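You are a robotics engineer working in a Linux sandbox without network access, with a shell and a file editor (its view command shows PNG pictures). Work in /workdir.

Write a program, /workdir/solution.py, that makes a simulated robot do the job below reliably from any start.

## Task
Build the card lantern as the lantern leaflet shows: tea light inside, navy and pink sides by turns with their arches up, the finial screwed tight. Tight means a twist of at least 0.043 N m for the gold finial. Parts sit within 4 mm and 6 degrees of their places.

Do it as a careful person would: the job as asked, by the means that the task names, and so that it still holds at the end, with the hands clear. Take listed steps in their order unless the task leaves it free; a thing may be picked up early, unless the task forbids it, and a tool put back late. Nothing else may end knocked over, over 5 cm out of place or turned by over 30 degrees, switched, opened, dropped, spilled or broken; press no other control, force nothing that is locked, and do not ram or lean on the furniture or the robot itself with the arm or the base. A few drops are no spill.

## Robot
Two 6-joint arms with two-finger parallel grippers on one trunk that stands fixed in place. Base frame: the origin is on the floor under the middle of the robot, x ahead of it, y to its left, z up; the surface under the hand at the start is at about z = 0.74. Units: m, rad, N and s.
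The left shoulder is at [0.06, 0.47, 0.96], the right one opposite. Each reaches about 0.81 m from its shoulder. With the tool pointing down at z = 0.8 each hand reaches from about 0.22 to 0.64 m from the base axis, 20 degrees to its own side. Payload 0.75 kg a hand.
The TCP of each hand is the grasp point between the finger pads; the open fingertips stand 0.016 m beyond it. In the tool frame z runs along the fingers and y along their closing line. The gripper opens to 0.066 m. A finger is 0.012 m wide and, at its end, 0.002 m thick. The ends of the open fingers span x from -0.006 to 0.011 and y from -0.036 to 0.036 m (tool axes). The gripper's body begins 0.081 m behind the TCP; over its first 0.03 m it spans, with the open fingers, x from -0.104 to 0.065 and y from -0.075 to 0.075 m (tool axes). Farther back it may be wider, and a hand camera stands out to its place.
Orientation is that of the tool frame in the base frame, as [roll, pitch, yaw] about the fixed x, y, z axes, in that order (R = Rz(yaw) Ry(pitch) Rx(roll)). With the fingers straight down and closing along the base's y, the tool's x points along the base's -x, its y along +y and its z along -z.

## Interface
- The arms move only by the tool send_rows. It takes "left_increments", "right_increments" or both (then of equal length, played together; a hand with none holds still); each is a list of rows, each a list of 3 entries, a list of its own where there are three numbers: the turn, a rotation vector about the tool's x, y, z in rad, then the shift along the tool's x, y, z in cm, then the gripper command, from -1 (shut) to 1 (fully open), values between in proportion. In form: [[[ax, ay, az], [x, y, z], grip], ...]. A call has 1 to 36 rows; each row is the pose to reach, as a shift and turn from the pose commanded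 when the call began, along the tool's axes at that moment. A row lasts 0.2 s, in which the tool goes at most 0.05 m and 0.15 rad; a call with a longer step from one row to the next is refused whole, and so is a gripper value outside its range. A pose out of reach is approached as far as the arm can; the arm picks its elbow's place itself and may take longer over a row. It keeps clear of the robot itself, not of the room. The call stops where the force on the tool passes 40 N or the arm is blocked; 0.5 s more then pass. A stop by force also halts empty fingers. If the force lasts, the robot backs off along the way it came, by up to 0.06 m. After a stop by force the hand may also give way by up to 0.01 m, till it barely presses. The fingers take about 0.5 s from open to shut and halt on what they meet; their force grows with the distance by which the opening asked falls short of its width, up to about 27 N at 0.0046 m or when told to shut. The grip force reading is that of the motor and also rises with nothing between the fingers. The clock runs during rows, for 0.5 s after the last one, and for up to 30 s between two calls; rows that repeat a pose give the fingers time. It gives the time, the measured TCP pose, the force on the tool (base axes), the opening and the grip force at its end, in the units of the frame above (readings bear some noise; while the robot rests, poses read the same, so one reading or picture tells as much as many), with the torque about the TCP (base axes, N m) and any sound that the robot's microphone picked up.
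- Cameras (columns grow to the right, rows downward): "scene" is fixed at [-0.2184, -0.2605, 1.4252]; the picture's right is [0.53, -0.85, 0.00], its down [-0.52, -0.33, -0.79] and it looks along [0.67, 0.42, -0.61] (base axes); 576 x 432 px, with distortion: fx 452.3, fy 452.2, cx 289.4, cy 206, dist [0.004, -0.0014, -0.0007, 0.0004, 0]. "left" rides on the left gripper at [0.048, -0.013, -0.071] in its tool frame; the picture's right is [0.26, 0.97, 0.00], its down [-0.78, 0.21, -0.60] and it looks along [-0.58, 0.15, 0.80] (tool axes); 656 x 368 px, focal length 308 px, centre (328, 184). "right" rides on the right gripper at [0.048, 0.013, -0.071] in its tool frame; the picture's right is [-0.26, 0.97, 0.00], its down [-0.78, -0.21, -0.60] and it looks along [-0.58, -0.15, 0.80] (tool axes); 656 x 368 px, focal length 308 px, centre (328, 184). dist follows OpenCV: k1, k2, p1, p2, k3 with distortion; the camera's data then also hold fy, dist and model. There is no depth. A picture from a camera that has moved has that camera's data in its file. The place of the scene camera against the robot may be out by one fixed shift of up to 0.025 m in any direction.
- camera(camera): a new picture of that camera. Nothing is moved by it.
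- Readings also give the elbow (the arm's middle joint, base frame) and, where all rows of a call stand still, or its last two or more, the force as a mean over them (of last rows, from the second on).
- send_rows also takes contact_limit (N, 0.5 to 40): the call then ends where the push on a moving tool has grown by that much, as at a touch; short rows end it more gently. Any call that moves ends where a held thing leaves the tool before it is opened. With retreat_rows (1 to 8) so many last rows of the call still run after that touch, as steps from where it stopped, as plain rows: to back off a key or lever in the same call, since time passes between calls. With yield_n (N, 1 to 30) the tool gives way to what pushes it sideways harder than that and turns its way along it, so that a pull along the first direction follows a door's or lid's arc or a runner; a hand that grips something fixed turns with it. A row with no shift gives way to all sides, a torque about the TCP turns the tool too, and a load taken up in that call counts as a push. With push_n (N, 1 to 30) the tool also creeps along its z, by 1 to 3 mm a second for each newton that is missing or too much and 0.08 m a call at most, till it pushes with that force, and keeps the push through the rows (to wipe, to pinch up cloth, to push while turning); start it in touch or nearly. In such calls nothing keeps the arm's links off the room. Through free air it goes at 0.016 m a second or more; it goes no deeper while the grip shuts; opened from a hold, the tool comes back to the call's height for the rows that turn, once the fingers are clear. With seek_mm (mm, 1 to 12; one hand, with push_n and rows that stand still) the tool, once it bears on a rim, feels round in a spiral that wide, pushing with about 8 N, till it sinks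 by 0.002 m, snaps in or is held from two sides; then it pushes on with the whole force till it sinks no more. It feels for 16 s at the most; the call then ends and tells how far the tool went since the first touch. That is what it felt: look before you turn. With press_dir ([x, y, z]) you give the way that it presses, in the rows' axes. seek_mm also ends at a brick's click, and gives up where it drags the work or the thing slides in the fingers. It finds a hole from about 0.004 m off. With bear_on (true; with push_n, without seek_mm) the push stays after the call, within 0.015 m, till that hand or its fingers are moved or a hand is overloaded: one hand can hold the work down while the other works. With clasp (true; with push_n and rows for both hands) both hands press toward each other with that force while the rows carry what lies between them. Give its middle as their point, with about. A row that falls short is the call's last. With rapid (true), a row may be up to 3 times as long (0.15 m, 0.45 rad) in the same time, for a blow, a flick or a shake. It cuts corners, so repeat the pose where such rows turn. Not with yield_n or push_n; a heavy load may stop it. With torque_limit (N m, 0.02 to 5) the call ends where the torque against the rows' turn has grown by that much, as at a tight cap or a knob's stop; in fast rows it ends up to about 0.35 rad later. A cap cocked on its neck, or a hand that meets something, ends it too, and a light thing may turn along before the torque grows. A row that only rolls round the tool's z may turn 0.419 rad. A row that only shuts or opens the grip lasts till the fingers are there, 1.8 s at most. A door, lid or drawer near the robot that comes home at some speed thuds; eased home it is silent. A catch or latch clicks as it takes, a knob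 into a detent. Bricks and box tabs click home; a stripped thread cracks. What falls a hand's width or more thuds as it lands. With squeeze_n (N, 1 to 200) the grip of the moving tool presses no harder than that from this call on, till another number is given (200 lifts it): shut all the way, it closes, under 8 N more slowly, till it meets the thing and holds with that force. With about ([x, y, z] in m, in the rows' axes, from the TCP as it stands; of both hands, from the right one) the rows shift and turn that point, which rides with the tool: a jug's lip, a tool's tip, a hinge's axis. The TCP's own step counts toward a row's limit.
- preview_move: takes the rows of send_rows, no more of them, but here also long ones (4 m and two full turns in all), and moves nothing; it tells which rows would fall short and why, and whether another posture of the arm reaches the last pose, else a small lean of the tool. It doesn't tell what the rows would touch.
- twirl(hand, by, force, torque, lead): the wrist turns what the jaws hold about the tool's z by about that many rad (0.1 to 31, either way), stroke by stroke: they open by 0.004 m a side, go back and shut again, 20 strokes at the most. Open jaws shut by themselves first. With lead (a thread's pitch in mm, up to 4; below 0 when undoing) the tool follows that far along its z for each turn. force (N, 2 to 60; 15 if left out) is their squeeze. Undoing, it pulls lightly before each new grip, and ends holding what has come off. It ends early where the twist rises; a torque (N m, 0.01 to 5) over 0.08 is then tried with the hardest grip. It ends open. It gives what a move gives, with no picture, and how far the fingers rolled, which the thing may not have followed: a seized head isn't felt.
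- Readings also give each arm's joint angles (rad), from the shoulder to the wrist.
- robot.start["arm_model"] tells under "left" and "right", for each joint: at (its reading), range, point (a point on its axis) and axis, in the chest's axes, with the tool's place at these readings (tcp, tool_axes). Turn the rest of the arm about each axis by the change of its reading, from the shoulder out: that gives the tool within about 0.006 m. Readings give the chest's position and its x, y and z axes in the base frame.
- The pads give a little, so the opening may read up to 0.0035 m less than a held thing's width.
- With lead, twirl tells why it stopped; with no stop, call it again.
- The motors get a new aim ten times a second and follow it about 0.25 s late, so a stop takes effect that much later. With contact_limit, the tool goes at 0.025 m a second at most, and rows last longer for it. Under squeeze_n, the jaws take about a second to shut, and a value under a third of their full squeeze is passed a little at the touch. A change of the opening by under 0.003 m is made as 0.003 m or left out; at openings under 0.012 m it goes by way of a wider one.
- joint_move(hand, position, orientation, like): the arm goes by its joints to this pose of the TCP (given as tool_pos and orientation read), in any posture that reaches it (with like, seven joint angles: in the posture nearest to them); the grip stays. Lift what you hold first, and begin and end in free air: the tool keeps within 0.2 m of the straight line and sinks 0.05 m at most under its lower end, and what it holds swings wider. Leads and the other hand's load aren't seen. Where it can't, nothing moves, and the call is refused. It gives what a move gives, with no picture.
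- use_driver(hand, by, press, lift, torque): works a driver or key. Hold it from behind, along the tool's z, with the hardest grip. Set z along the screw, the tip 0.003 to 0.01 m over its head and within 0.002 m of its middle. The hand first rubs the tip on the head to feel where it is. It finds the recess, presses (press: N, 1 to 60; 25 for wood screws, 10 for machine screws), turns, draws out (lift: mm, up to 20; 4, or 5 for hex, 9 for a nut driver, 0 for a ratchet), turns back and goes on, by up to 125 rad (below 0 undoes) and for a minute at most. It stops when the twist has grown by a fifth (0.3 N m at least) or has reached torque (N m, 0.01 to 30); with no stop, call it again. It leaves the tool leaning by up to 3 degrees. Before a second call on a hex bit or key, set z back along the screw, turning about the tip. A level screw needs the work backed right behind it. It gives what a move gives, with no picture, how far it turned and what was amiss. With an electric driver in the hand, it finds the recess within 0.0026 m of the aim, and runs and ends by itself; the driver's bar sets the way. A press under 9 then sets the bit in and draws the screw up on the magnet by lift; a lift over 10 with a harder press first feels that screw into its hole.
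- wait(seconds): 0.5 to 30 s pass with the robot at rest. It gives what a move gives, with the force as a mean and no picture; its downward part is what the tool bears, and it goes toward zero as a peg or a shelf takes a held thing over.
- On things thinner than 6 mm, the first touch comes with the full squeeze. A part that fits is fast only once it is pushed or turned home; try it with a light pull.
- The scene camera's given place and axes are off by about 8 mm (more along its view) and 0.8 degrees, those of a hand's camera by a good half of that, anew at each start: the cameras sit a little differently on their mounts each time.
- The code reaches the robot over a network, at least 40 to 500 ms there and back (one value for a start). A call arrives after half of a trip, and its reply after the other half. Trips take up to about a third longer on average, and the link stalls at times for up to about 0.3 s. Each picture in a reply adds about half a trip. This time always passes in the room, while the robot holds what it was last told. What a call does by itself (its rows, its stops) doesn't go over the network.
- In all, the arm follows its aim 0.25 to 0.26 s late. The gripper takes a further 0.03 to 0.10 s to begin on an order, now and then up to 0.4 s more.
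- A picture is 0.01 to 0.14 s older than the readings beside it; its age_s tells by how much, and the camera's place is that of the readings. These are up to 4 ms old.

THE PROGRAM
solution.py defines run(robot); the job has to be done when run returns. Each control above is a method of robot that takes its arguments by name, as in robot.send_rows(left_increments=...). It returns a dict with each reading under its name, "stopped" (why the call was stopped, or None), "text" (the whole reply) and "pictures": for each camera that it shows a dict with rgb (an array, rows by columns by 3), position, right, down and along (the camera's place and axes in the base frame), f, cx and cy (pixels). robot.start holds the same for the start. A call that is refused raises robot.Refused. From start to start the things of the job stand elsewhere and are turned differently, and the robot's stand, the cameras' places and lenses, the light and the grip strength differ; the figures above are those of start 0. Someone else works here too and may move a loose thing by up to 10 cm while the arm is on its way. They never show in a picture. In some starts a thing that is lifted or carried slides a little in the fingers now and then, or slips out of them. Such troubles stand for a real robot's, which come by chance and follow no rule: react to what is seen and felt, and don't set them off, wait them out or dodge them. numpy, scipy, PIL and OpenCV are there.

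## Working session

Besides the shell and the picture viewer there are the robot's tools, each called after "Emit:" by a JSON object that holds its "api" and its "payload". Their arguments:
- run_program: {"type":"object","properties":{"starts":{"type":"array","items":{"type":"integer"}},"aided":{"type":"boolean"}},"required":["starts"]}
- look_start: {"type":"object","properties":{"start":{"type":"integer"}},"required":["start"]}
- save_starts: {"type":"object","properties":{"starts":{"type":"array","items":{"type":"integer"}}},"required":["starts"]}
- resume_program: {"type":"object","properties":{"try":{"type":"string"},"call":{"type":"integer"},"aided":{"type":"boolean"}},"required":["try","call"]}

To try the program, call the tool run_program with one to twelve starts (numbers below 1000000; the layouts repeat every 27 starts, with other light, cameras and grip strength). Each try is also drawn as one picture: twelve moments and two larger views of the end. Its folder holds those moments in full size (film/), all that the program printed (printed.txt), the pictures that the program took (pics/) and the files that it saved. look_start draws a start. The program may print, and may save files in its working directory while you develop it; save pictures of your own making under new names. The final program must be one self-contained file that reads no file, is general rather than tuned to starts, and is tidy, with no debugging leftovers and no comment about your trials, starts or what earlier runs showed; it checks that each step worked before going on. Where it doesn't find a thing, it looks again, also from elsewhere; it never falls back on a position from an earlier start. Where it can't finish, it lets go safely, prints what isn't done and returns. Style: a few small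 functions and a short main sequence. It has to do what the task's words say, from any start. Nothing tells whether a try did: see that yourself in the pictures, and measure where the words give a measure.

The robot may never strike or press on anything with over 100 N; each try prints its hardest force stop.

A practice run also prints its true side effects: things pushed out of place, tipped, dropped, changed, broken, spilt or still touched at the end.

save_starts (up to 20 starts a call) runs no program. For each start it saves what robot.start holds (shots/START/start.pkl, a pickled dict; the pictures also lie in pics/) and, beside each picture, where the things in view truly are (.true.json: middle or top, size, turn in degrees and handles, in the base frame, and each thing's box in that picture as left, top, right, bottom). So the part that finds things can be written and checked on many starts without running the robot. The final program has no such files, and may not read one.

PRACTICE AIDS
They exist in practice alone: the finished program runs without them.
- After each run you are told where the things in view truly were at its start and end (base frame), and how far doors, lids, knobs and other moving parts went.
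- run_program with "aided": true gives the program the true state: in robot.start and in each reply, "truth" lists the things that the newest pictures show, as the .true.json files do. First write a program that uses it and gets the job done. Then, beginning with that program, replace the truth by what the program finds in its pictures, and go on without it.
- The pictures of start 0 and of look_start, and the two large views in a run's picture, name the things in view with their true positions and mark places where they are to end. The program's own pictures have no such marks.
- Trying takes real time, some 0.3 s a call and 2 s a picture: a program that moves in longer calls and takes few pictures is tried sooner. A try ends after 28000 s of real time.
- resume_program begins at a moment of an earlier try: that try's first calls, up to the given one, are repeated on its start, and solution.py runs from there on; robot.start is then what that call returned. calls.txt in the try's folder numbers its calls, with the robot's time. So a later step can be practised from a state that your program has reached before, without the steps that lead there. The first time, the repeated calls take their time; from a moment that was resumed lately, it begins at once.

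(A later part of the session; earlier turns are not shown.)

```bash
cd /workdir; grep -h -A0 "project board" shots/17/pics/*.true.json | python3 -c "
import sys,json
for l in sys.stdin:
    for t in json.loads(l)['things']:
        if 'board' in t['name']: print(t)"
cat > solution.py <<'E'
import numpy as np, pickle, os, sys
from scipy.spatial.transform import Rotation as Rot

DOWN = np.diag([-1., 1., -1.])
def Rz(a): return Rot.from_euler('z', a, degrees=True).as_matrix()
def Ry(a): return Rot.from_euler('y', a, degrees=True).as_matrix()

class Arm:
    def __init__(s, robot, name):
        s.robot, s.name = robot, name
        s.last = robot.start
        s.p, s.R = s.read()
        s.g = 1.0
    def read(s):
        r = s.last
        return np.array(r[s.name+'_tool_pos']), Rot.from_euler('xyz', r[s.name+'_orientation']).as_matrix()
    def move(s, p, R, g=None, step=0.04, **kw):
        g = s.g if g is None else g
        d = s.R.T @ (np.array(p) - s.p); w = Rot.from_matrix(s.R.T @ R).as_rotvec()
        n = int(max(1, np.ceil(np.linalg.norm(d)/step), np.ceil(np.linalg.norm(w)/0.13)))
        rows = [[list(w*k/n), list(d*100*k/n), g] for k in range(1, n+1)]
        s.last = s.robot.send_rows(**{s.name+'_increments': rows}, **kw)
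        s.p, s.R, s.g = np.array(p, float), R, g
        pm, Rm = s.read()
        print(s.name, 'cmd', np.round(p,4), 'err mm', np.round((pm-p)*1000,1), 'deg', np.round(np.degrees(Rot.from_matrix(Rm@R.T).as_rotvec()),2), s.last['stopped'], list(s.last['pictures']))
        return s.last

def run(robot):
    print(os.getcwd(), sys.version, os.path.exists('/workdir/dev'), [a for a in dir(robot) if not a.startswith('_')])
    L, R = Arm(robot,'left'), Arm(robot,'right')
    log=[]
    def shot(a):
        r = robot.camera(camera=a.name); log.append((a.name,a.last,r))
    r=R.move([0.50,-0.02,0.95], Ry(-35)@DOWN); print(r['text']); print(r.keys()); shot(R); print(log[-1][2]['text'])
    R.move([0.58,-0.08,0.93], Ry(-30)@DOWN); shot(R)
    R.move([0.58,0.02,0.93], Ry(-30)@DOWN); shot(R)
    R.move([0.43,0.0,0.90], DOWN); shot(R)
    R.move([0.46,0.02,0.84], Ry(20)@DOWN); shot(R)
    R.move([0.40,-0.19,0.90], DOWN); shot(R)
    R.move([0.30,-0.19,0.86], DOWN); shot(R)
    R.move([0.35,-0.35,0.96], DOWN)
    L.move([0.45,0.22,0.95], DOWN); shot(L)
    L.move([0.46,0.22,0.89], DOWN); shot(L)
    L.move([0.34,0.21,0.85], DOWN); shot(L)
    L.move([0.34,0.05,0.83], DOWN); shot(L)
    pickle.dump(log, open('log.pkl','wb'))
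E
```

```text
{'name': 'lantern project board', 'centre': [0.457, 0.11, 0.754], 'size': [0.66, 0.34, 0.028], 'yaw': -90.0, 'tilt': 0, 'foot_top_z': [0.74, 0.768], 'box': [0, 0, 464, 225]}Traceback (most recent call last):
  File "<string>", line 4, in <module>
    for t in json.loads(l)['things']:
             ~~~~~~~~~~^^^
    return _default_decoder.decode(s)
           ~~~~~~~~~~~~~~~~~~~~~~~^^^
    obj, end = self.raw_decode(s, idx=_w(s, 0).end())
               ~~~~~~~~~~~~~~~^^^^^^^^^^^^^^^^^^^^^^^
    raise JSONDecodeError("Expecting value", s, err.value) from None
json.decoder.JSONDecodeError: Expecting value: line 1 column 1 (char 0)
```

Emit:
{"api": "run_program", "payload": {"starts": [0], "aided": true}}

```text
start 0: the program ran to its end; ended at 20 s after 23 calls; force stops 0; side effects: none; picture: runs/003_start0/film.png
truly, at the start (base frame, m): grooved post middle [0.518, 0.171, 0.81], turned -60.0 degrees; grooved post middle [0.518, 0.223, 0.81], turned -60.0 degrees; grooved post middle [0.518, 0.275, 0.81], turned -60.0 degrees; grooved post middle [0.576, 0.171, 0.81], turned -60.0 degrees; grooved post middle [0.576, 0.223, 0.81], turned -60.0 degrees; grooved post middle [0.576, 0.275, 0.81], turned -60.0 degrees; navy star side middle [0.514, -0.12, 0.8], turned -90.0 degrees; pink flower side middle [0.514, -0.196, 0.8], turned -90.0 degrees; navy star side middle [0.514, -0.272, 0.8], turned -90.0 degrees; pink flower side middle [0.58, -0.12, 0.8], turned -90.0 degrees; navy star side middle [0.58, -0.196, 0.8], turned -90.0 degrees; pink flower side middle [0.58, -0.272, 0.8], turned -90.0 degrees; battery tea light middle [0.365, 0.052, 0.768], turned -90.0 degrees; crown ring middle [0.385, 0.215, 0.762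], turned -90.0 degrees; lantern roof middle [0.347, -0.183, 0.78], turned 177.0 degrees; gold finial middle [0.394, -0.042, 0.761], turned 132.0 degrees
truly, at the end (base frame, m): grooved post middle [0.518, 0.171, 0.81], turned -60.0 degrees; grooved post middle [0.518, 0.223, 0.81], turned -60.0 degrees; grooved post middle [0.518, 0.275, 0.81], turned -60.0 degrees; grooved post middle [0.576, 0.171, 0.81], turned -60.0 degrees; grooved post middle [0.576, 0.223, 0.81], turned -60.0 degrees; navy star side middle [0.514, -0.12, 0.8], turned -90.0 degrees; pink flower side middle [0.514, -0.196, 0.8], turned -90.0 degrees; navy star side middle [0.514, -0.272, 0.8], turned -90.0 degrees; pink flower side middle [0.58, -0.12, 0.8], turned -90.0 degrees; navy star side middle [0.58, -0.196, 0.8], turned -90.0 degrees; pink flower side middle [0.58, -0.272, 0.8], turned -90.0 degrees; battery tea light middle [0.365, 0.052, 0.768], turned -90.0 degrees; crown ring middle [0.385, 0.215, 0.762], turned -90.0 degrees; lantern roof middle [0.347, -0.183, 0.78], turned 177.0 degrees; gold finial middle [0.394, -0.042, 0.761], turned 132.0 degrees; lantern project board middle [0.457, 0.01, 0.754], turned -90.0 degrees
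/workdir/runs/003_start0 3.13.15 (main, Aug  5 2026, 12:25:43) [GCC 15.3.0] True ['Refused', 'start']
right cmd [ 0.5  -0.02  0.95] err mm [-2.4 -1.4  0.5] deg [-0.12  0.68  0.01] None []
time: 1.6
left_tool_pos: [0.316, 0.725, 0.9795]
left_orientation: [-3.121, -0.017, -3.138]
left_contact_force: [-1.0, -0.3, -1.2]
left_moment: [0.13, 0.0, -0.02]
left_opening: 0.0659
left_grip_force: 0.0
left_joint angles: [-0.784, 0.058, 0.0, 1.772, 0.002, 1.34, -0.782]
left_elbow: [0.114, 0.5239, 1.2559]
right_tool_pos: [0.4976, -0.0214, 0.9505]
right_orientation: [-3.139, 0.599, -3.14]
right_contact_force: [-8.7, -12.2, -1.3]
right_moment: [-0.06, 0.17, -0.09]
right_opening: 0.0659
right_grip_force: 0.1
right_joint angles: [0.944, 0.789, 0.0, 0.829, -0.513, 1.196, 1.052]
right_elbow: [0.209, -0.2639, 1.1292]
right joints allow a turn about the tool's z of: [1.92, -4.014]
chest position: [0.0001, -0.0001, 0.9599]
chest axes: [[1.0, 0.0, 0.0], [0.0, 1.0, 0.0], [0.0, 0.0, 1.0]]
dict_keys(['stopped', 'text', 'time', 'left_tool_pos', 'left_orientation', 'left_contact_force', 'left_moment', 'left_opening', 'left_grip_force', 'left_joint angles', 'left_elbow', 'right_tool_pos', 'right_orientation', 'right_contact_force', 'right_moment', 'right_opening', 'right_grip_force', 'right_joint angles', 'right_elbow', "right joints allow a turn about the tool's z of", 'chest position', 'chest axes', 'truth', 'pictures'])
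taken
right cmd [ 0.58 -0.08  0.93] err mm [ 0.5 -0.8  1.2] deg [ 0.08  0.09 -0.27] None []
right cmd [0.58 0.02 0.93] err mm [ -1. -79.   1.] deg [0.08 0.09 0.01] None []
right cmd [0.43 0.   0.9 ] err mm [ -1.3 -79.2 -10.4] deg [-0.72  0.4   0.04] None []
right cmd [0.46 0.02 0.84] err mm [ -9.1 -85.6  16.2] deg [ 0.02 -5.39 -0.1 ] None []
right cmd [ 0.4  -0.19  0.9 ] err mm [-14.2 -85.7   7.3] deg [ 0.37 -4.53 -0.08] None []
right cmd [ 0.3  -0.19  0.86] err mm [ -9.8 -84.7   1. ] deg [ 0.09 -4.98 -0.09] None []
right cmd [ 0.35 -0.35  0.96] err mm [-24.1 -85.2  -3.9] deg [ 0.6  -4.53 -0.07] None []
left cmd [0.45 0.22 0.95] err mm [-2.4  4.2 -4. ] deg [ 1.12  0.28 -0.21] None []
left cmd [0.46 0.22 0.89] err mm [-0.8  1.8  1.3] deg [ 0.89 -0.11  0.21] None []
left cmd [0.34 0.21 0.85] err mm [ 0.3  5.  -8.9] deg [1.7  0.69 0.01] None []
left cmd [0.34 0.05 0.83] err mm [  0.8   8.  -10.6] deg [ 1.64 -0.12 -0.2 ] None []
```

```bash
cd /workdir; ls -R runs/003_start0 | head -80; cat runs/003_start0/calls.txt | cut -c1-250
```

```text
runs/003_start0:
calls.txt
film
film.png
log.pkl
pics
printed.txt
solution.py

runs/003_start0/film:
00_0s.png
01_0s.png
02_6s.png
03_6s.png
04_6s.png
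05_12s.png
06_12s.png
07_18s.png
08_18s.png
09_18s.png
10_20s.png
11_20s.png

runs/003_start0/pics:
000_left.json
000_left.png
000_right.json
000_right.png
000_scene.json
000_scene.png
002_right.json
002_right.png
004_right.json
004_right.png
006_right.json
006_right.png
009_right.json
009_right.png
011_right.json
011_right.png
013_right.json
013_right.png
015_right.json
015_right.png
019_left.json
019_left.png
021_left.json
021_left.png
024_left.json
024_left.png
026_left.json
026_left.png
1 1.6 s send_rows
2 1.6 s camera
3 3.0 s send_rows
4 3.1 s camera
5 3.9 s send_rows
6 4.0 s camera
7 5.6 s send_rows
8 5.7 s camera
9 6.9 s send_rows
10 6.9 s camera
11 9.1 s send_rows
12 9.2 s camera
13 10.4 s send_rows
14 10.4 s camera
15 12.0 s send_rows
16 15.4 s send_rows
17 15.5 s camera
18 16.5 s send_rows
19 16.5 s camera
20 17.9 s send_rows
21 18.0 s camera
22 19.6 s send_rows
23 19.6 s camera
```

View /workdir/runs/003_start0/film.png

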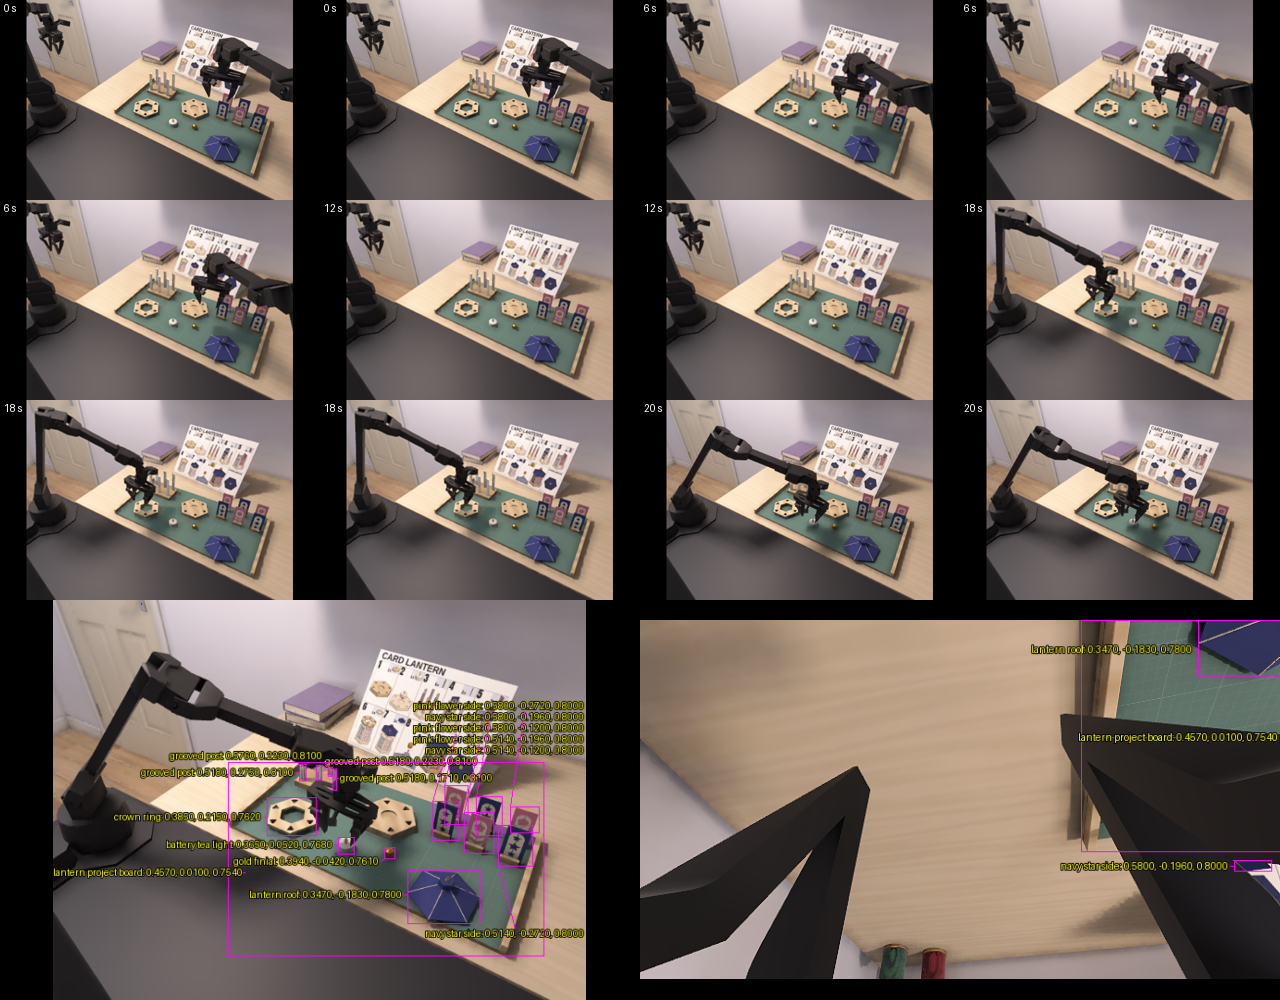

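```bash
cd /workdir; cat > dev/show.py <<'E'
import sys, cv2, numpy as np
# show.py out scale cols files...
out, sc, cols = sys.argv[1], float(sys.argv[2]), int(sys.argv[3])
ims=[]
for f in sys.argv[4:]:
    im=cv2.imread(f)
    if im.shape[1]==656: im=im[::-1,::-1]
    else: im=cv2.resize(im,(656,368))
    im=cv2.resize(im,None,fx=sc,fy=sc,interpolation=cv2.INTER_CUBIC)
    cv2.putText(im,f.split('/')[-1][:-4],(5,20),0,0.6,(0,255,255),2)
    ims.append(im)
while len(ims)%cols: ims.append(np.zeros_like(ims[0]))
cv2.imwrite(out,np.vstack([np.hstack(ims[i:i+cols]) for i in range(0,len(ims),cols)]))
E
P=runs/003_start0/pics; python3 dev/show.py dev/a.png 2.2 1 $P/002_right.png $P/004_right.png; python3 dev/show.py dev/b.png 1.4 2 $P/009_right.png $P/011_right.png $P/013_right.png $P/015_right.png  $P/019_left.png $P/021_left.png $P/024_left.png $P/026_left.png
```

```text
(no output)
```

View /workdir/dev/a.png

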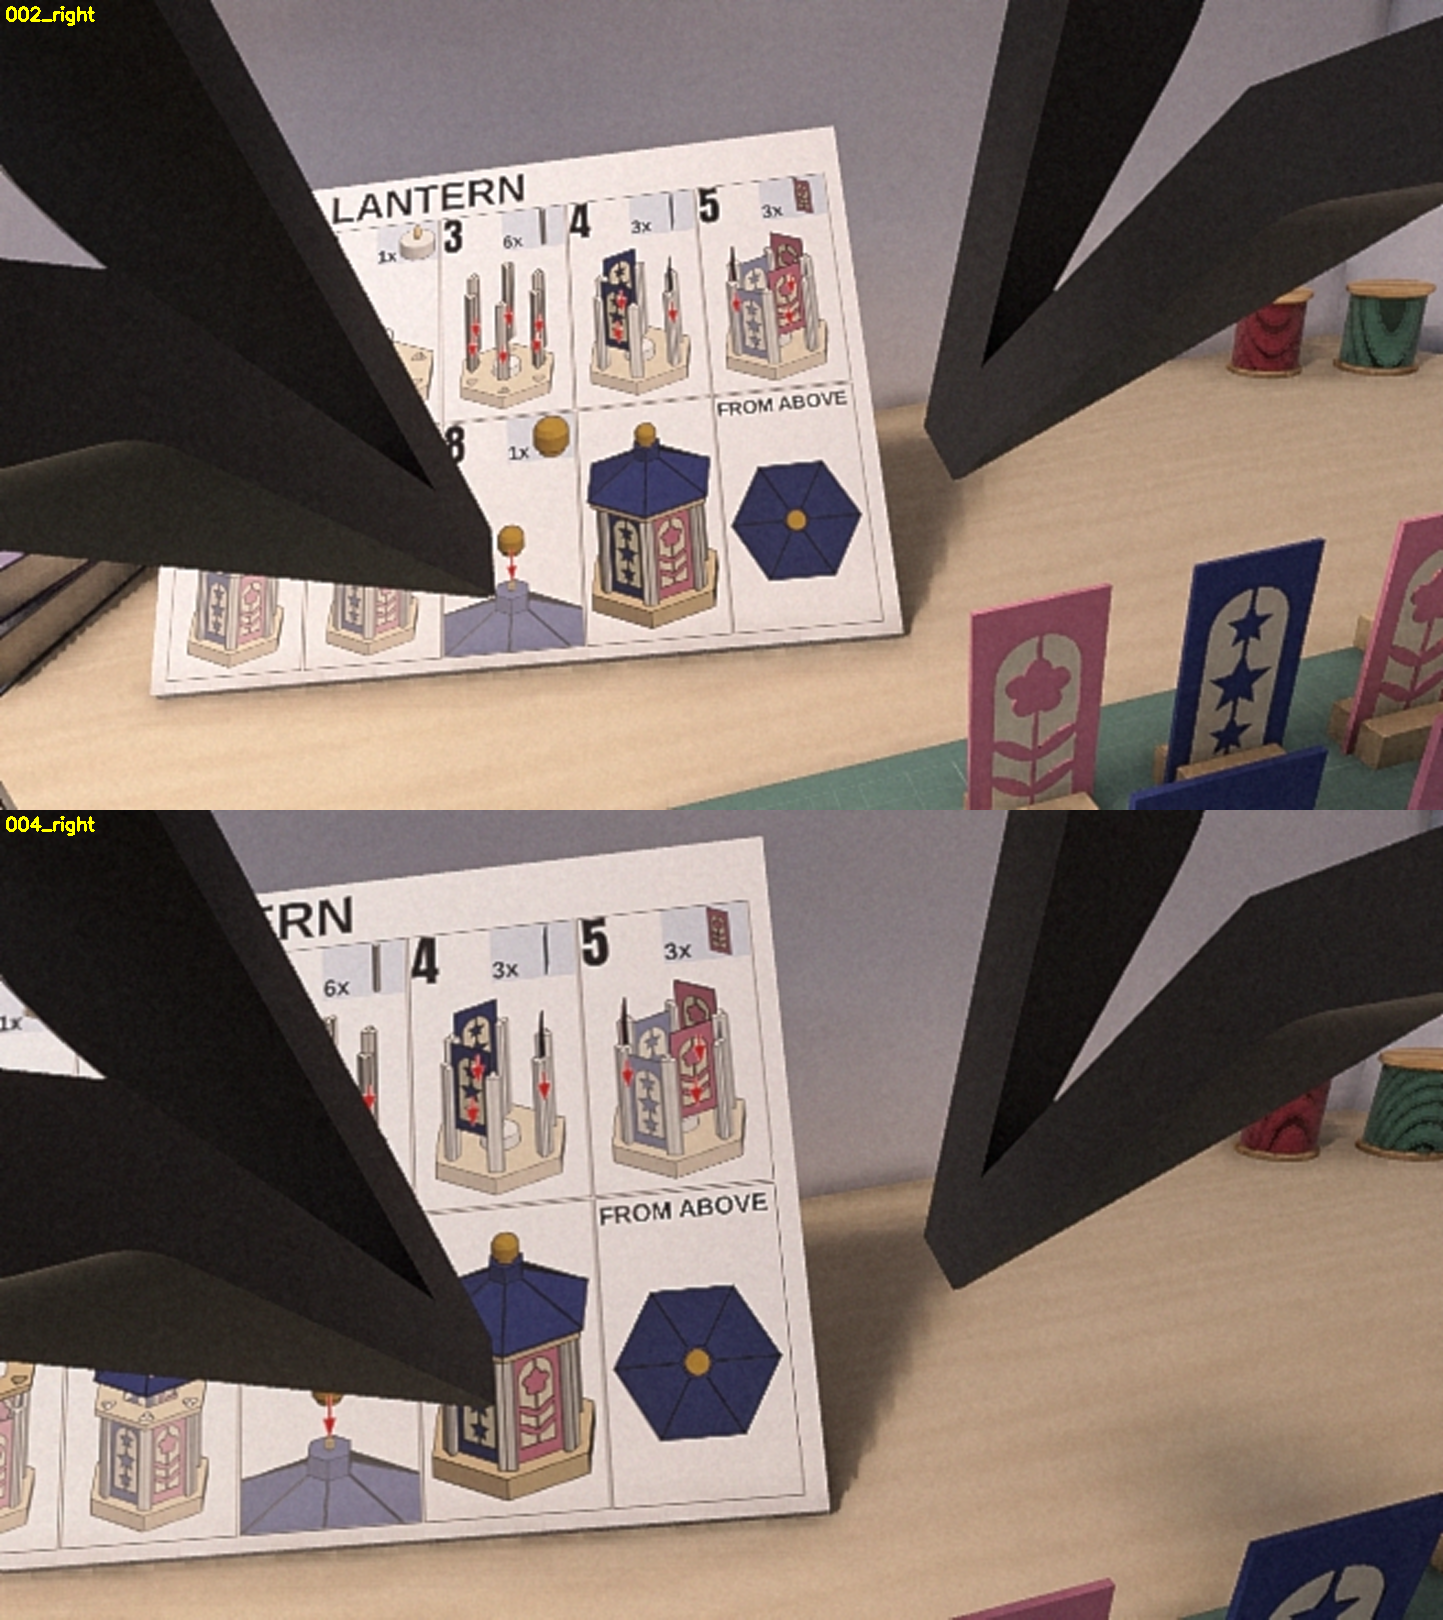

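View /workdir/dev/b.png

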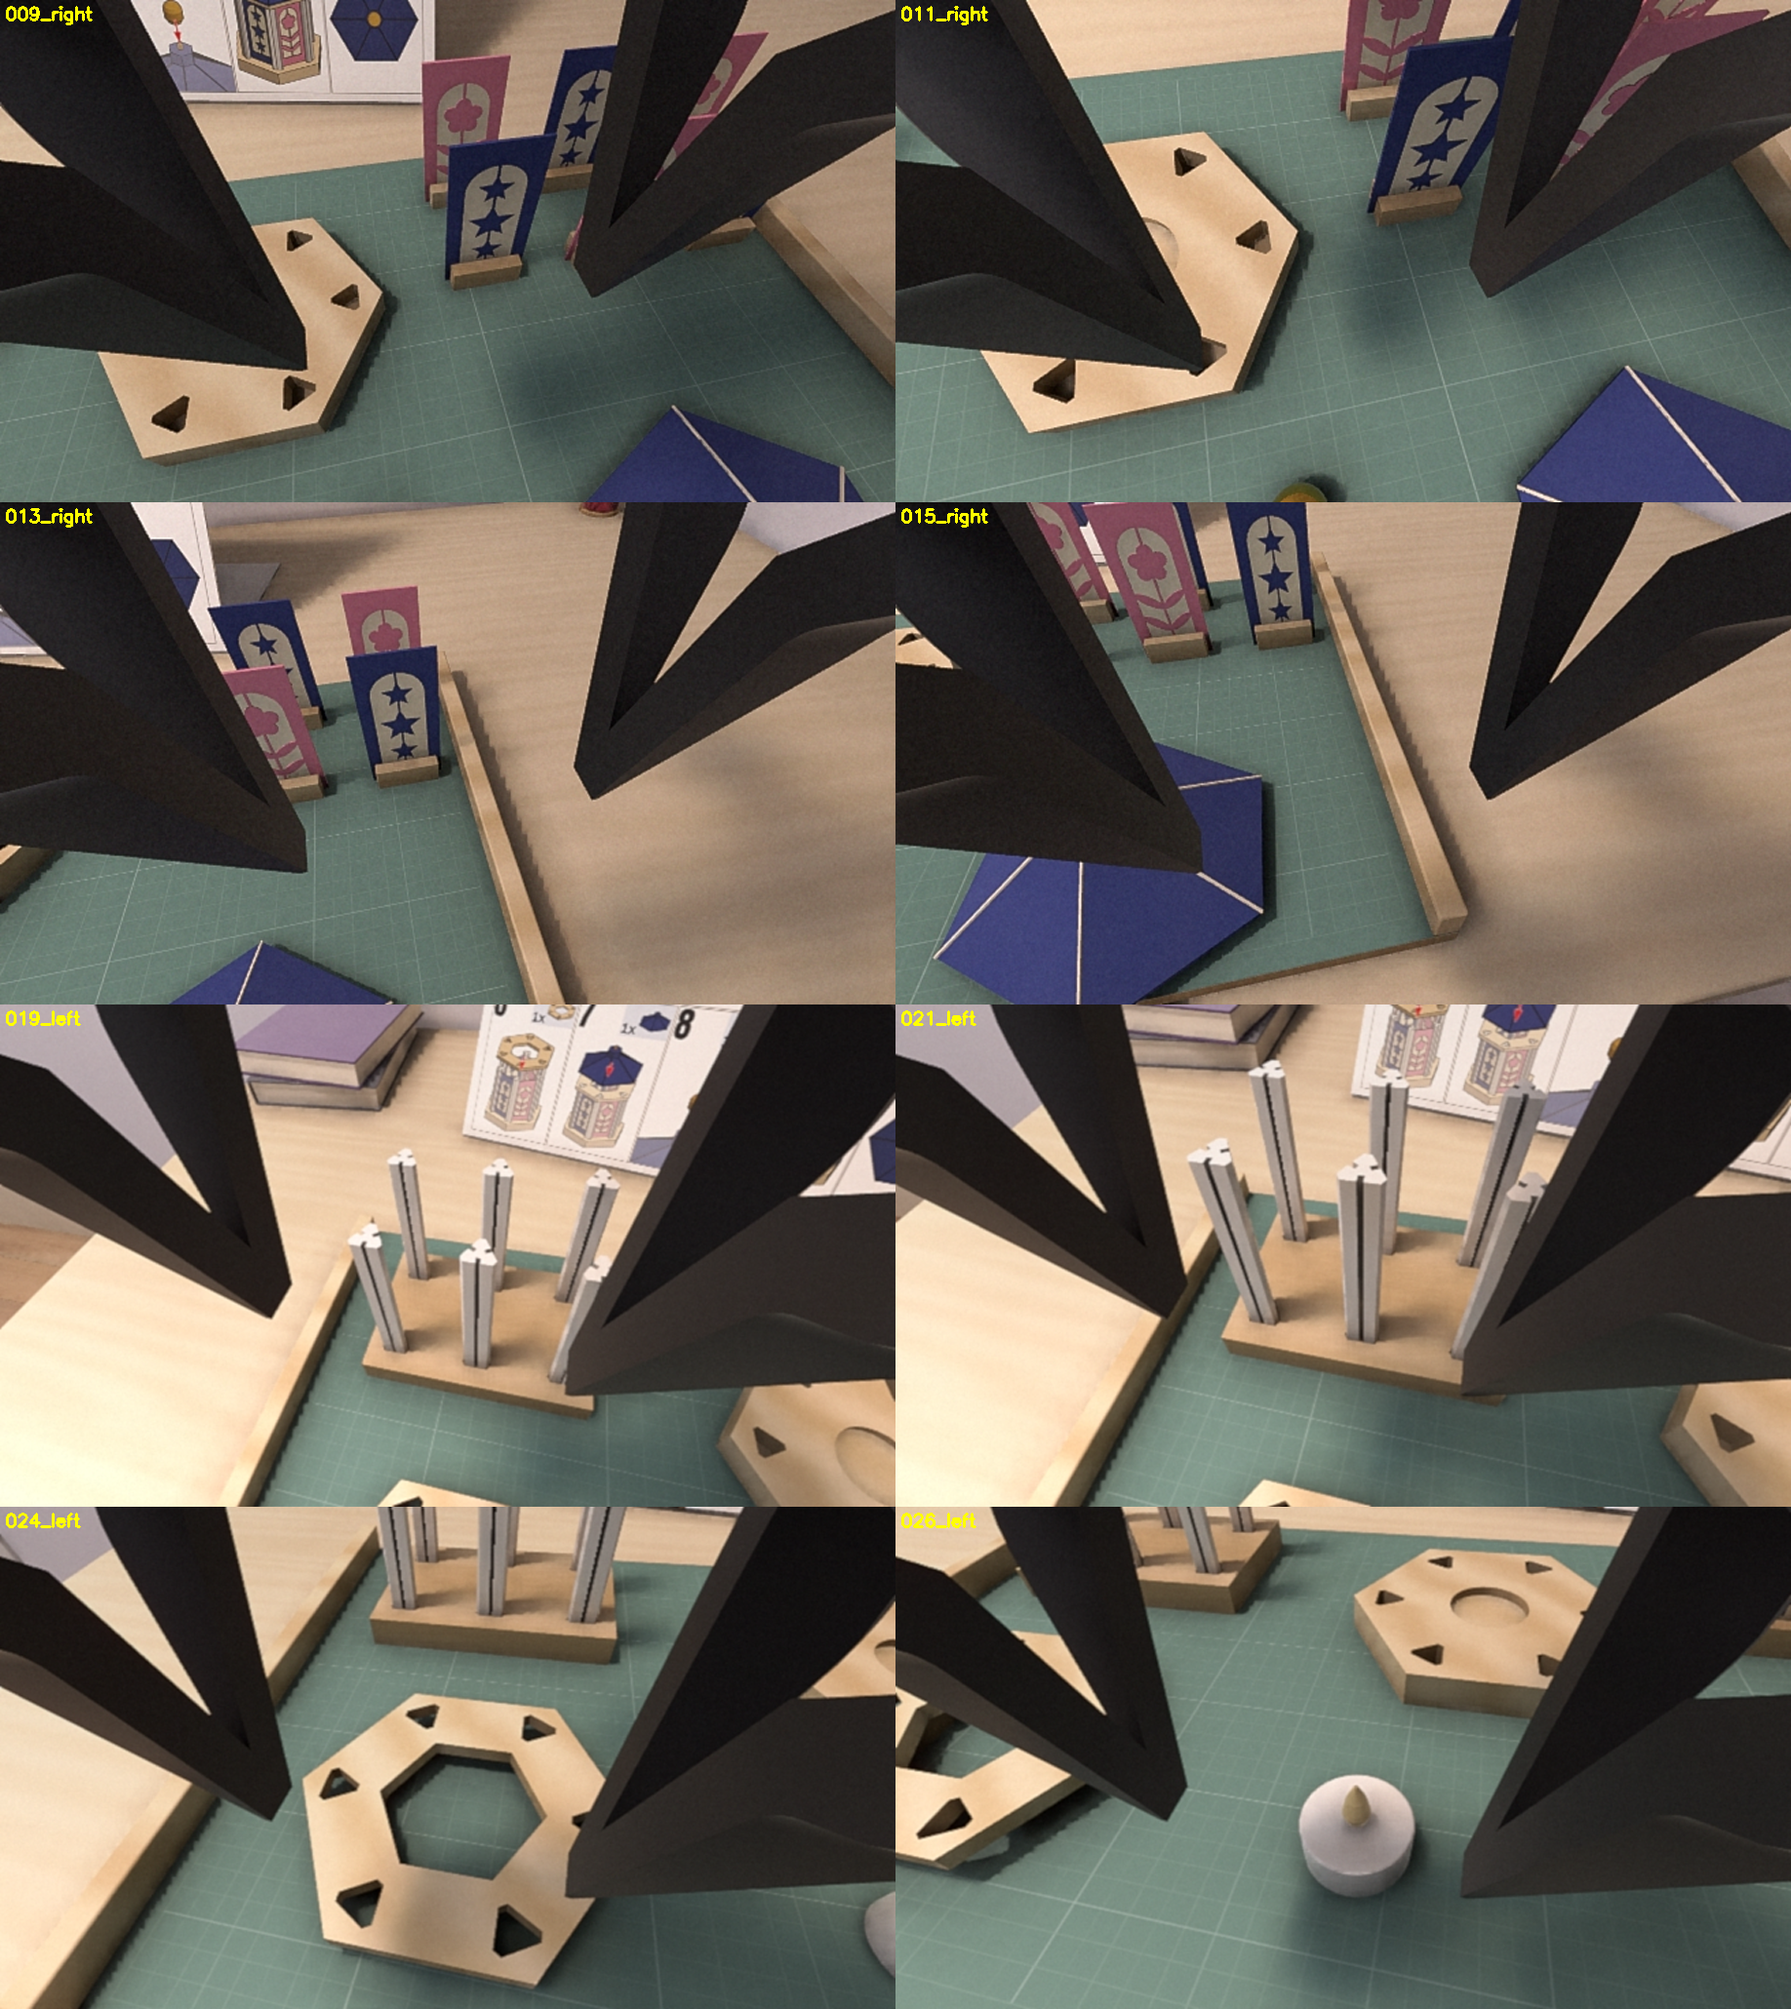

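```bash
cd /workdir; cat > dev/a1.py <<'E'
import pickle, numpy as np
log=pickle.load(open('runs/003_start0/log.pkl','rb'))
print(log[2][1]['text'][:400]); print(log[2][1].keys())
print(log[2][2].keys()); print({k:v for k,v in log[2][2]['pictures']['right'].items() if k!='rgb'})
print(log[3][2]['truth'][:2])
d=pickle.load(open('shots/0/start.pkl','rb')); p=d['pictures']['scene']
def unp(u,v,z):
    r=p['along']+p['right']*(u-p['cx'])/p['f']+p['down']*(v-p['cy'])/p['f']
    return p['position']+r*(z-p['position'][2])/r[2]
print('base',unp(363.5,233.5,0.768),'ring',unp(259,232.5,0.766),'finial',unp(363.5,273,0.761))
E
python3 dev/a1.py
cat > dev/lib0.py <<'E'
import numpy as np, pickle
from scipy.spatial.transform import Rotation as Rot
DOWN = np.diag([-1., 1., -1.])
def Rz(a): return Rot.from_euler('z', a, degrees=True).as_matrix()
def Ry(a): return Rot.from_euler('y', a, degrees=True).as_matrix()
def ori(az,tilt,flip=0): return Rz(az)@Ry(-tilt)@DOWN@Rz(flip)
class Arm:
    def __init__(s, robot, name):
        s.robot, s.name = robot, name
        s.last = robot.start
        s.p, s.R = s.read()
        s.g = 1.0
    def read(s):
        r = s.last
        return np.array(r[s.name+'_tool_pos']), Rot.from_euler('xyz', r[s.name+'_orientation']).as_matrix()
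    def rep(s,tag=''):
        pm, Rm = s.read()
        print(tag,s.name, 't',s.last['time'],'cmd', np.round(s.p,4), 'err mm', np.round((pm-s.p)*1000,1), 'deg', np.round(np.degrees(Rot.from_matrix(Rm@s.R.T).as_rotvec()),2), 'F',s.last[s.name+'_contact_force'],s.last['stopped'] or '')
    def jm(s,p,R,**kw):
        s.last=s.robot.joint_move(hand=s.name,position=[float(x) for x in p],orientation=[float(x) for x in Rot.from_matrix(R).as_euler('xyz')],**kw)
        s.p,s.R=np.array(p,float),R; s.rep('jm')
    def path(s,poses,g=None,quiet=False,**kw):
        g = s.g if g is None else g
        rows=[[[float(x) for x in Rot.from_matrix(s.R.T@R).as_rotvec()],[float(x) for x in 100*s.R.T@(np.array(p)-s.p)],g] for p,R in poses]
        s.last = s.robot.send_rows(**{s.name+'_increments': rows}, **kw)
        s.p, s.R, s.g = np.array(poses[-1][0], float), poses[-1][1], g
        if not quiet: s.rep()
    def move(s, p, R=None, g=None, step=0.04, **kw):
        R=s.R if R is None else R
        d = np.array(p) - s.p; w = Rot.from_matrix(s.R.T @ R).as_rotvec()
        n = int(max(1, np.ceil(np.linalg.norm(d)/step), np.ceil(np.linalg.norm(w)/0.13)))
        s.path([(s.p+d*k/n,s.R@Rot.from_rotvec(w*k/n).as_matrix()) for k in range(1,n+1)],g,**kw)
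E
cat > solution.py <<'E'
import sys; sys.path.insert(0,'/workdir/dev')
from lib0 import *
def run(robot):
    L, R = Arm(robot,'left'), Arm(robot,'right')
    R.jm([0.3,-0.35,1.0],DOWN)
    L.jm([0.40,0.25,1.0],ori(-30,20))
    P=np.array([0.49,0.03,0.93]); O=ori(-30,45)
    L.move(P,O)
    print(robot.preview_move(left_increments=[[[0,0,0],[0,0,5],1],[[0,0,0],[0,0,25],1]])['text'])
    for i in range(3): L.last=robot.wait(seconds=1+2*i); L.rep('wait')
    for ax in range(3):
        print('axis',ax)
        for k in [1,2,3,4,5,4,3,2,1,0,-1,-2,0]:
            q=P.copy(); q[ax]+=k*0.001; L.move(q)
    print('dither')
    for tgt in ([0,0,0],[1,0,0],[1,1,0],[1,1,1],[0.5,0.5,0.5],[0,0,0]):
        q=P+np.array(tgt)*0.001
        ps=[]
        for k in range(12):
            a=0.008*(1-k/12)
            ps.append((q+a*np.array([np.cos(k*np.pi*0.5),np.sin(k*np.pi*0.5),np.cos(k*np.pi*0.5+0.8)]),O))
        L.path(ps+[(q,O)])
    print('approach dirs')
    for d in ([1,0,0],[-1,0,0],[0,1,0],[0,-1,0],[0,0,1],[0,0,-1],[0,0,1]):
        L.move(P+0.02*np.array(d),quiet=True); L.move(P); print(L.last['left_joint angles'])
E
```

```text
time: 3.9
left_tool_pos: [0.316, 0.725, 0.9796]
left_orientation: [-3.121, -0.017, -3.138]
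left_contact_force: [0.6, 0.5, -0.2]
left_moment: [0.11, -0.02, 0.0]
left_opening: 0.0659
left_grip_force: 0.1
left_joint angles: [-0.784, 0.058, 0.0, 1.772, 0.002, 1.34, -0.782]
left_elbow: [0.114, 0.5239, 1.2559]
right_tool_pos: [0.579, -0.059, 0.931]
right_orientation: [3.14, 0.522, 3.141]
right_contact_f
dict_keys(['stopped', 'text', 'time', 'left_tool_pos', 'left_orientation', 'left_contact_force', 'left_moment', 'left_opening', 'left_grip_force', 'left_joint angles', 'left_elbow', 'right_tool_pos', 'right_orientation', 'right_contact_force', 'right_moment', 'right_opening', 'right_grip_force', 'right_joint angles', 'right_elbow', 'right hand out of reach, approached as far as the arm can', "right joints allow a turn about the tool's z of", 'chest position', 'chest axes', 'truth', 'pictures'])
dict_keys(['stopped', 'text', 'taken', 'truth', 'pictures'])
{'position': array([ 0.5018, -0.0462,  0.9687]), 'right': array([0.222 , 0.9666, 0.1284]), 'down': array([ 0.3744, -0.2062,  0.904 ]), 'along': array([ 0.9003, -0.1527, -0.4077]), 'f': 308.0, 'cx': 328.0, 'cy': 184.0, 'age_s': 0.035}
[{'name': 'grooved post', 'centre': [0.518, 0.171, 0.81], 'size': [0.014, 0.016, 0.121], 'yaw': -60.0, 'tilt': 0, 'foot_top_z': [0.75, 0.871]}, {'name': 'grooved post', 'centre': [0.518, 0.223, 0.81], 'size': [0.014, 0.016, 0.121], 'yaw': -60.0, 'tilt': 0, 'foot_top_z': [0.75, 0.871]}]
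base [0.50550758 0.00296019 0.768     ] ring [0.38711135 0.20123079 0.766     ] finial [ 0.40257036 -0.0454926   0.761     ]
```

Emit:
{"api": "run_program", "payload": {"starts": [0]}}

```text
start 0: the program ran to its end; ended at 77 s after 66 calls; force stops 0; side effects: none; picture: runs/004_start0/film.png
truly, at the start (base frame, m): grooved post middle [0.518, 0.171, 0.81], turned -60.0 degrees; grooved post middle [0.518, 0.223, 0.81], turned -60.0 degrees; grooved post middle [0.518, 0.275, 0.81], turned -60.0 degrees; grooved post middle [0.576, 0.171, 0.81], turned -60.0 degrees; grooved post middle [0.576, 0.223, 0.81], turned -60.0 degrees; grooved post middle [0.576, 0.275, 0.81], turned -60.0 degrees; navy star side middle [0.514, -0.12, 0.8], turned -90.0 degrees; pink flower side middle [0.514, -0.196, 0.8], turned -90.0 degrees; navy star side middle [0.514, -0.272, 0.8], turned -90.0 degrees; pink flower side middle [0.58, -0.12, 0.8], turned -90.0 degrees; navy star side middle [0.58, -0.196, 0.8], turned -90.0 degrees; pink flower side middle [0.58, -0.272, 0.8], turned -90.0 degrees; battery tea light middle [0.365, 0.052, 0.768], turned -90.0 degrees; crown ring middle [0.385, 0.215, 0.762], turned -90.0 degrees; lantern roof middle [0.347, -0.183, 0.78], turned 177.0 degrees; gold finial middle [0.394, -0.042, 0.761], turned 132.0 degrees
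truly, at the end (base frame, m): grooved post middle [0.518, 0.171, 0.81], turned -60.0 degrees; grooved post middle [0.518, 0.223, 0.81], turned -60.0 degrees; grooved post middle [0.518, 0.275, 0.81], turned -60.0 degrees; grooved post middle [0.576, 0.171, 0.81], turned -60.0 degrees; grooved post middle [0.576, 0.223, 0.81], turned -60.0 degrees; grooved post middle [0.576, 0.275, 0.81], turned -60.0 degrees; navy star side middle [0.514, -0.12, 0.8], turned -90.0 degrees; pink flower side middle [0.514, -0.196, 0.8], turned -90.0 degrees; navy star side middle [0.514, -0.272, 0.8], turned -90.0 degrees; pink flower side middle [0.58, -0.12, 0.8], turned -90.0 degrees; navy star side middle [0.58, -0.196, 0.8], turned -90.0 degrees; pink flower side middle [0.58, -0.272, 0.8], turned -90.0 degrees; battery tea light middle [0.365, 0.052, 0.768], turned -90.0 degrees; crown ring middle [0.385, 0.215, 0.762], turned -90.0 degrees; lantern roof middle [0.347, -0.183, 0.78], turned 177.0 degrees; gold finial middle [0.394, -0.042, 0.761], turned 132.0 degrees
r mm [ -1.8   2.6 -16. ] deg [1.46 1.23 0.34] F [-0.8, 1.6, -1.1] 
 left t 42.2 cmd [0.49  0.03  0.933] err mm [ -1.7   2.6 -14.9] deg [1.46 1.23 0.34] F [-0.2, 1.0, -0.5] 
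 left t 43.0 cmd [0.49  0.03  0.932] err mm [ -1.6   2.6 -13.7] deg [1.46 1.23 0.34] F [-0.5, 0.3, 0.1] 
 left t 43.8 cmd [0.49  0.03  0.931] err mm [ -1.4   2.4 -12.5] deg [1.4  1.13 0.34] F [-0.1, 0.9, 1.2] 
 left t 44.5 cmd [0.49 0.03 0.93] err mm [ -1.4   2.3 -11.3] deg [1.3  1.13 0.26] F [-2.0, 1.8, 2.0] 
 left t 45.3 cmd [0.49  0.03  0.929] err mm [-1.1  1.9 -9.9] deg [1.15 0.95 0.33] F [1.6, -1.9, 2.1] 
 left t 46.2 cmd [0.49  0.03  0.928] err mm [-1.1  1.9 -9. ] deg [1.15 0.95 0.33] F [-1.1, 0.8, 2.8] 
 left t 47.0 cmd [0.49 0.03 0.93] err mm [ -1.   2. -11.] deg [1.08 0.99 0.42] F [3.9, -3.9, 1.2] 
dither
 left t 50.1 cmd [0.49 0.03 0.93] err mm [ -1.9   1.9 -12.6] deg [1.06 1.13 0.06] F [-0.5, 1.8, -0.9] 
 left t 53.3 cmd [0.491 0.03  0.93 ] err mm [ -1.6   1.9 -12.6] deg [1.06 1.13 0.11] F [-0.6, 1.1, -0.3] 
 left t 56.5 cmd [0.491 0.031 0.93 ] err mm [ -1.6   2.2 -14.5] deg [1.19 1.19 0.02] F [0.5, -1.2, -0.7] 
 left t 59.7 cmd [0.491 0.031 0.931] err mm [ -1.6   1.8 -14.5] deg [1.12 1.23 0.06] F [1.3, -1.4, 0.0] 
 left t 62.8 cmd [0.4905 0.0305 0.9305] err mm [ -1.7   2.6 -14.7] deg [1.22 1.24 0.02] F [-3.7, 2.8, -1.4] 
 left t 66.1 cmd [0.49 0.03 0.93] err mm [ -1.5   2.  -12.8] deg [1.06 1.13 0.06] F [-0.1, 0.0, -0.1] 
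approach dirs
 left t 67.6 cmd [0.49 0.03 0.93] err mm [ -2.4   0.4 -23.4] deg [ 1.78  1.77 -0.01] F [9.2, -10.8, -3.4] 
[0.878, 0.574, 0.0, 1.429, -0.539, 0.492, 0.745]
 left t 69.2 cmd [0.49 0.03 0.93] err mm [ -3.    3.8 -11.7] deg [1.01 1.03 0.17] F [-7.6, 8.5, 0.4] 
[0.876, 0.543, 0.0, 1.45, -0.55, 0.485, 0.754]
 left t 70.9 cmd [0.49 0.03 0.93] err mm [ -3.2   3.4 -11.8] deg [ 1.08  0.99 -0.26] F [-6.6, 8.2, 0.5] 
[0.876, 0.543, 0.0, 1.45, -0.546, 0.482, 0.745]
 left t 72.4 cmd [0.49 0.03 0.93] err mm [ -0.1   1.8 -22.9] deg [1.64 1.79 0.33] F [8.1, -11.6, -3.1] 
[0.874, 0.574, 0.0, 1.426, -0.539, 0.492, 0.745]
 left t 74.0 cmd [0.49 0.03 0.93] err mm [-0.1  1.9 -6.7] deg [0.62 0.79 0.26] F [3.4, -4.1, 3.7] 
[0.874, 0.545, 0.0, 1.431, -0.539, 0.492, 0.744]
 left t 75.5 cmd [0.49 0.03 0.93] err mm [ -3.4   5.5 -28.8] deg [2.23 2.04 0.22] F [-0.6, -0.1, -6.3] 
[0.874, 0.571, 0.0, 1.452, -0.55, 0.482, 0.754]
 left t 77.0 cmd [0.49 0.03 0.93] err mm [-0.2  1.8 -6.5] deg [0.57 0.69 0.26] F [2.5, -2.9, 4.5] 
[0.874, 0.545, 0.0, 1.435, -0.543, 0.489, 0.745]
```

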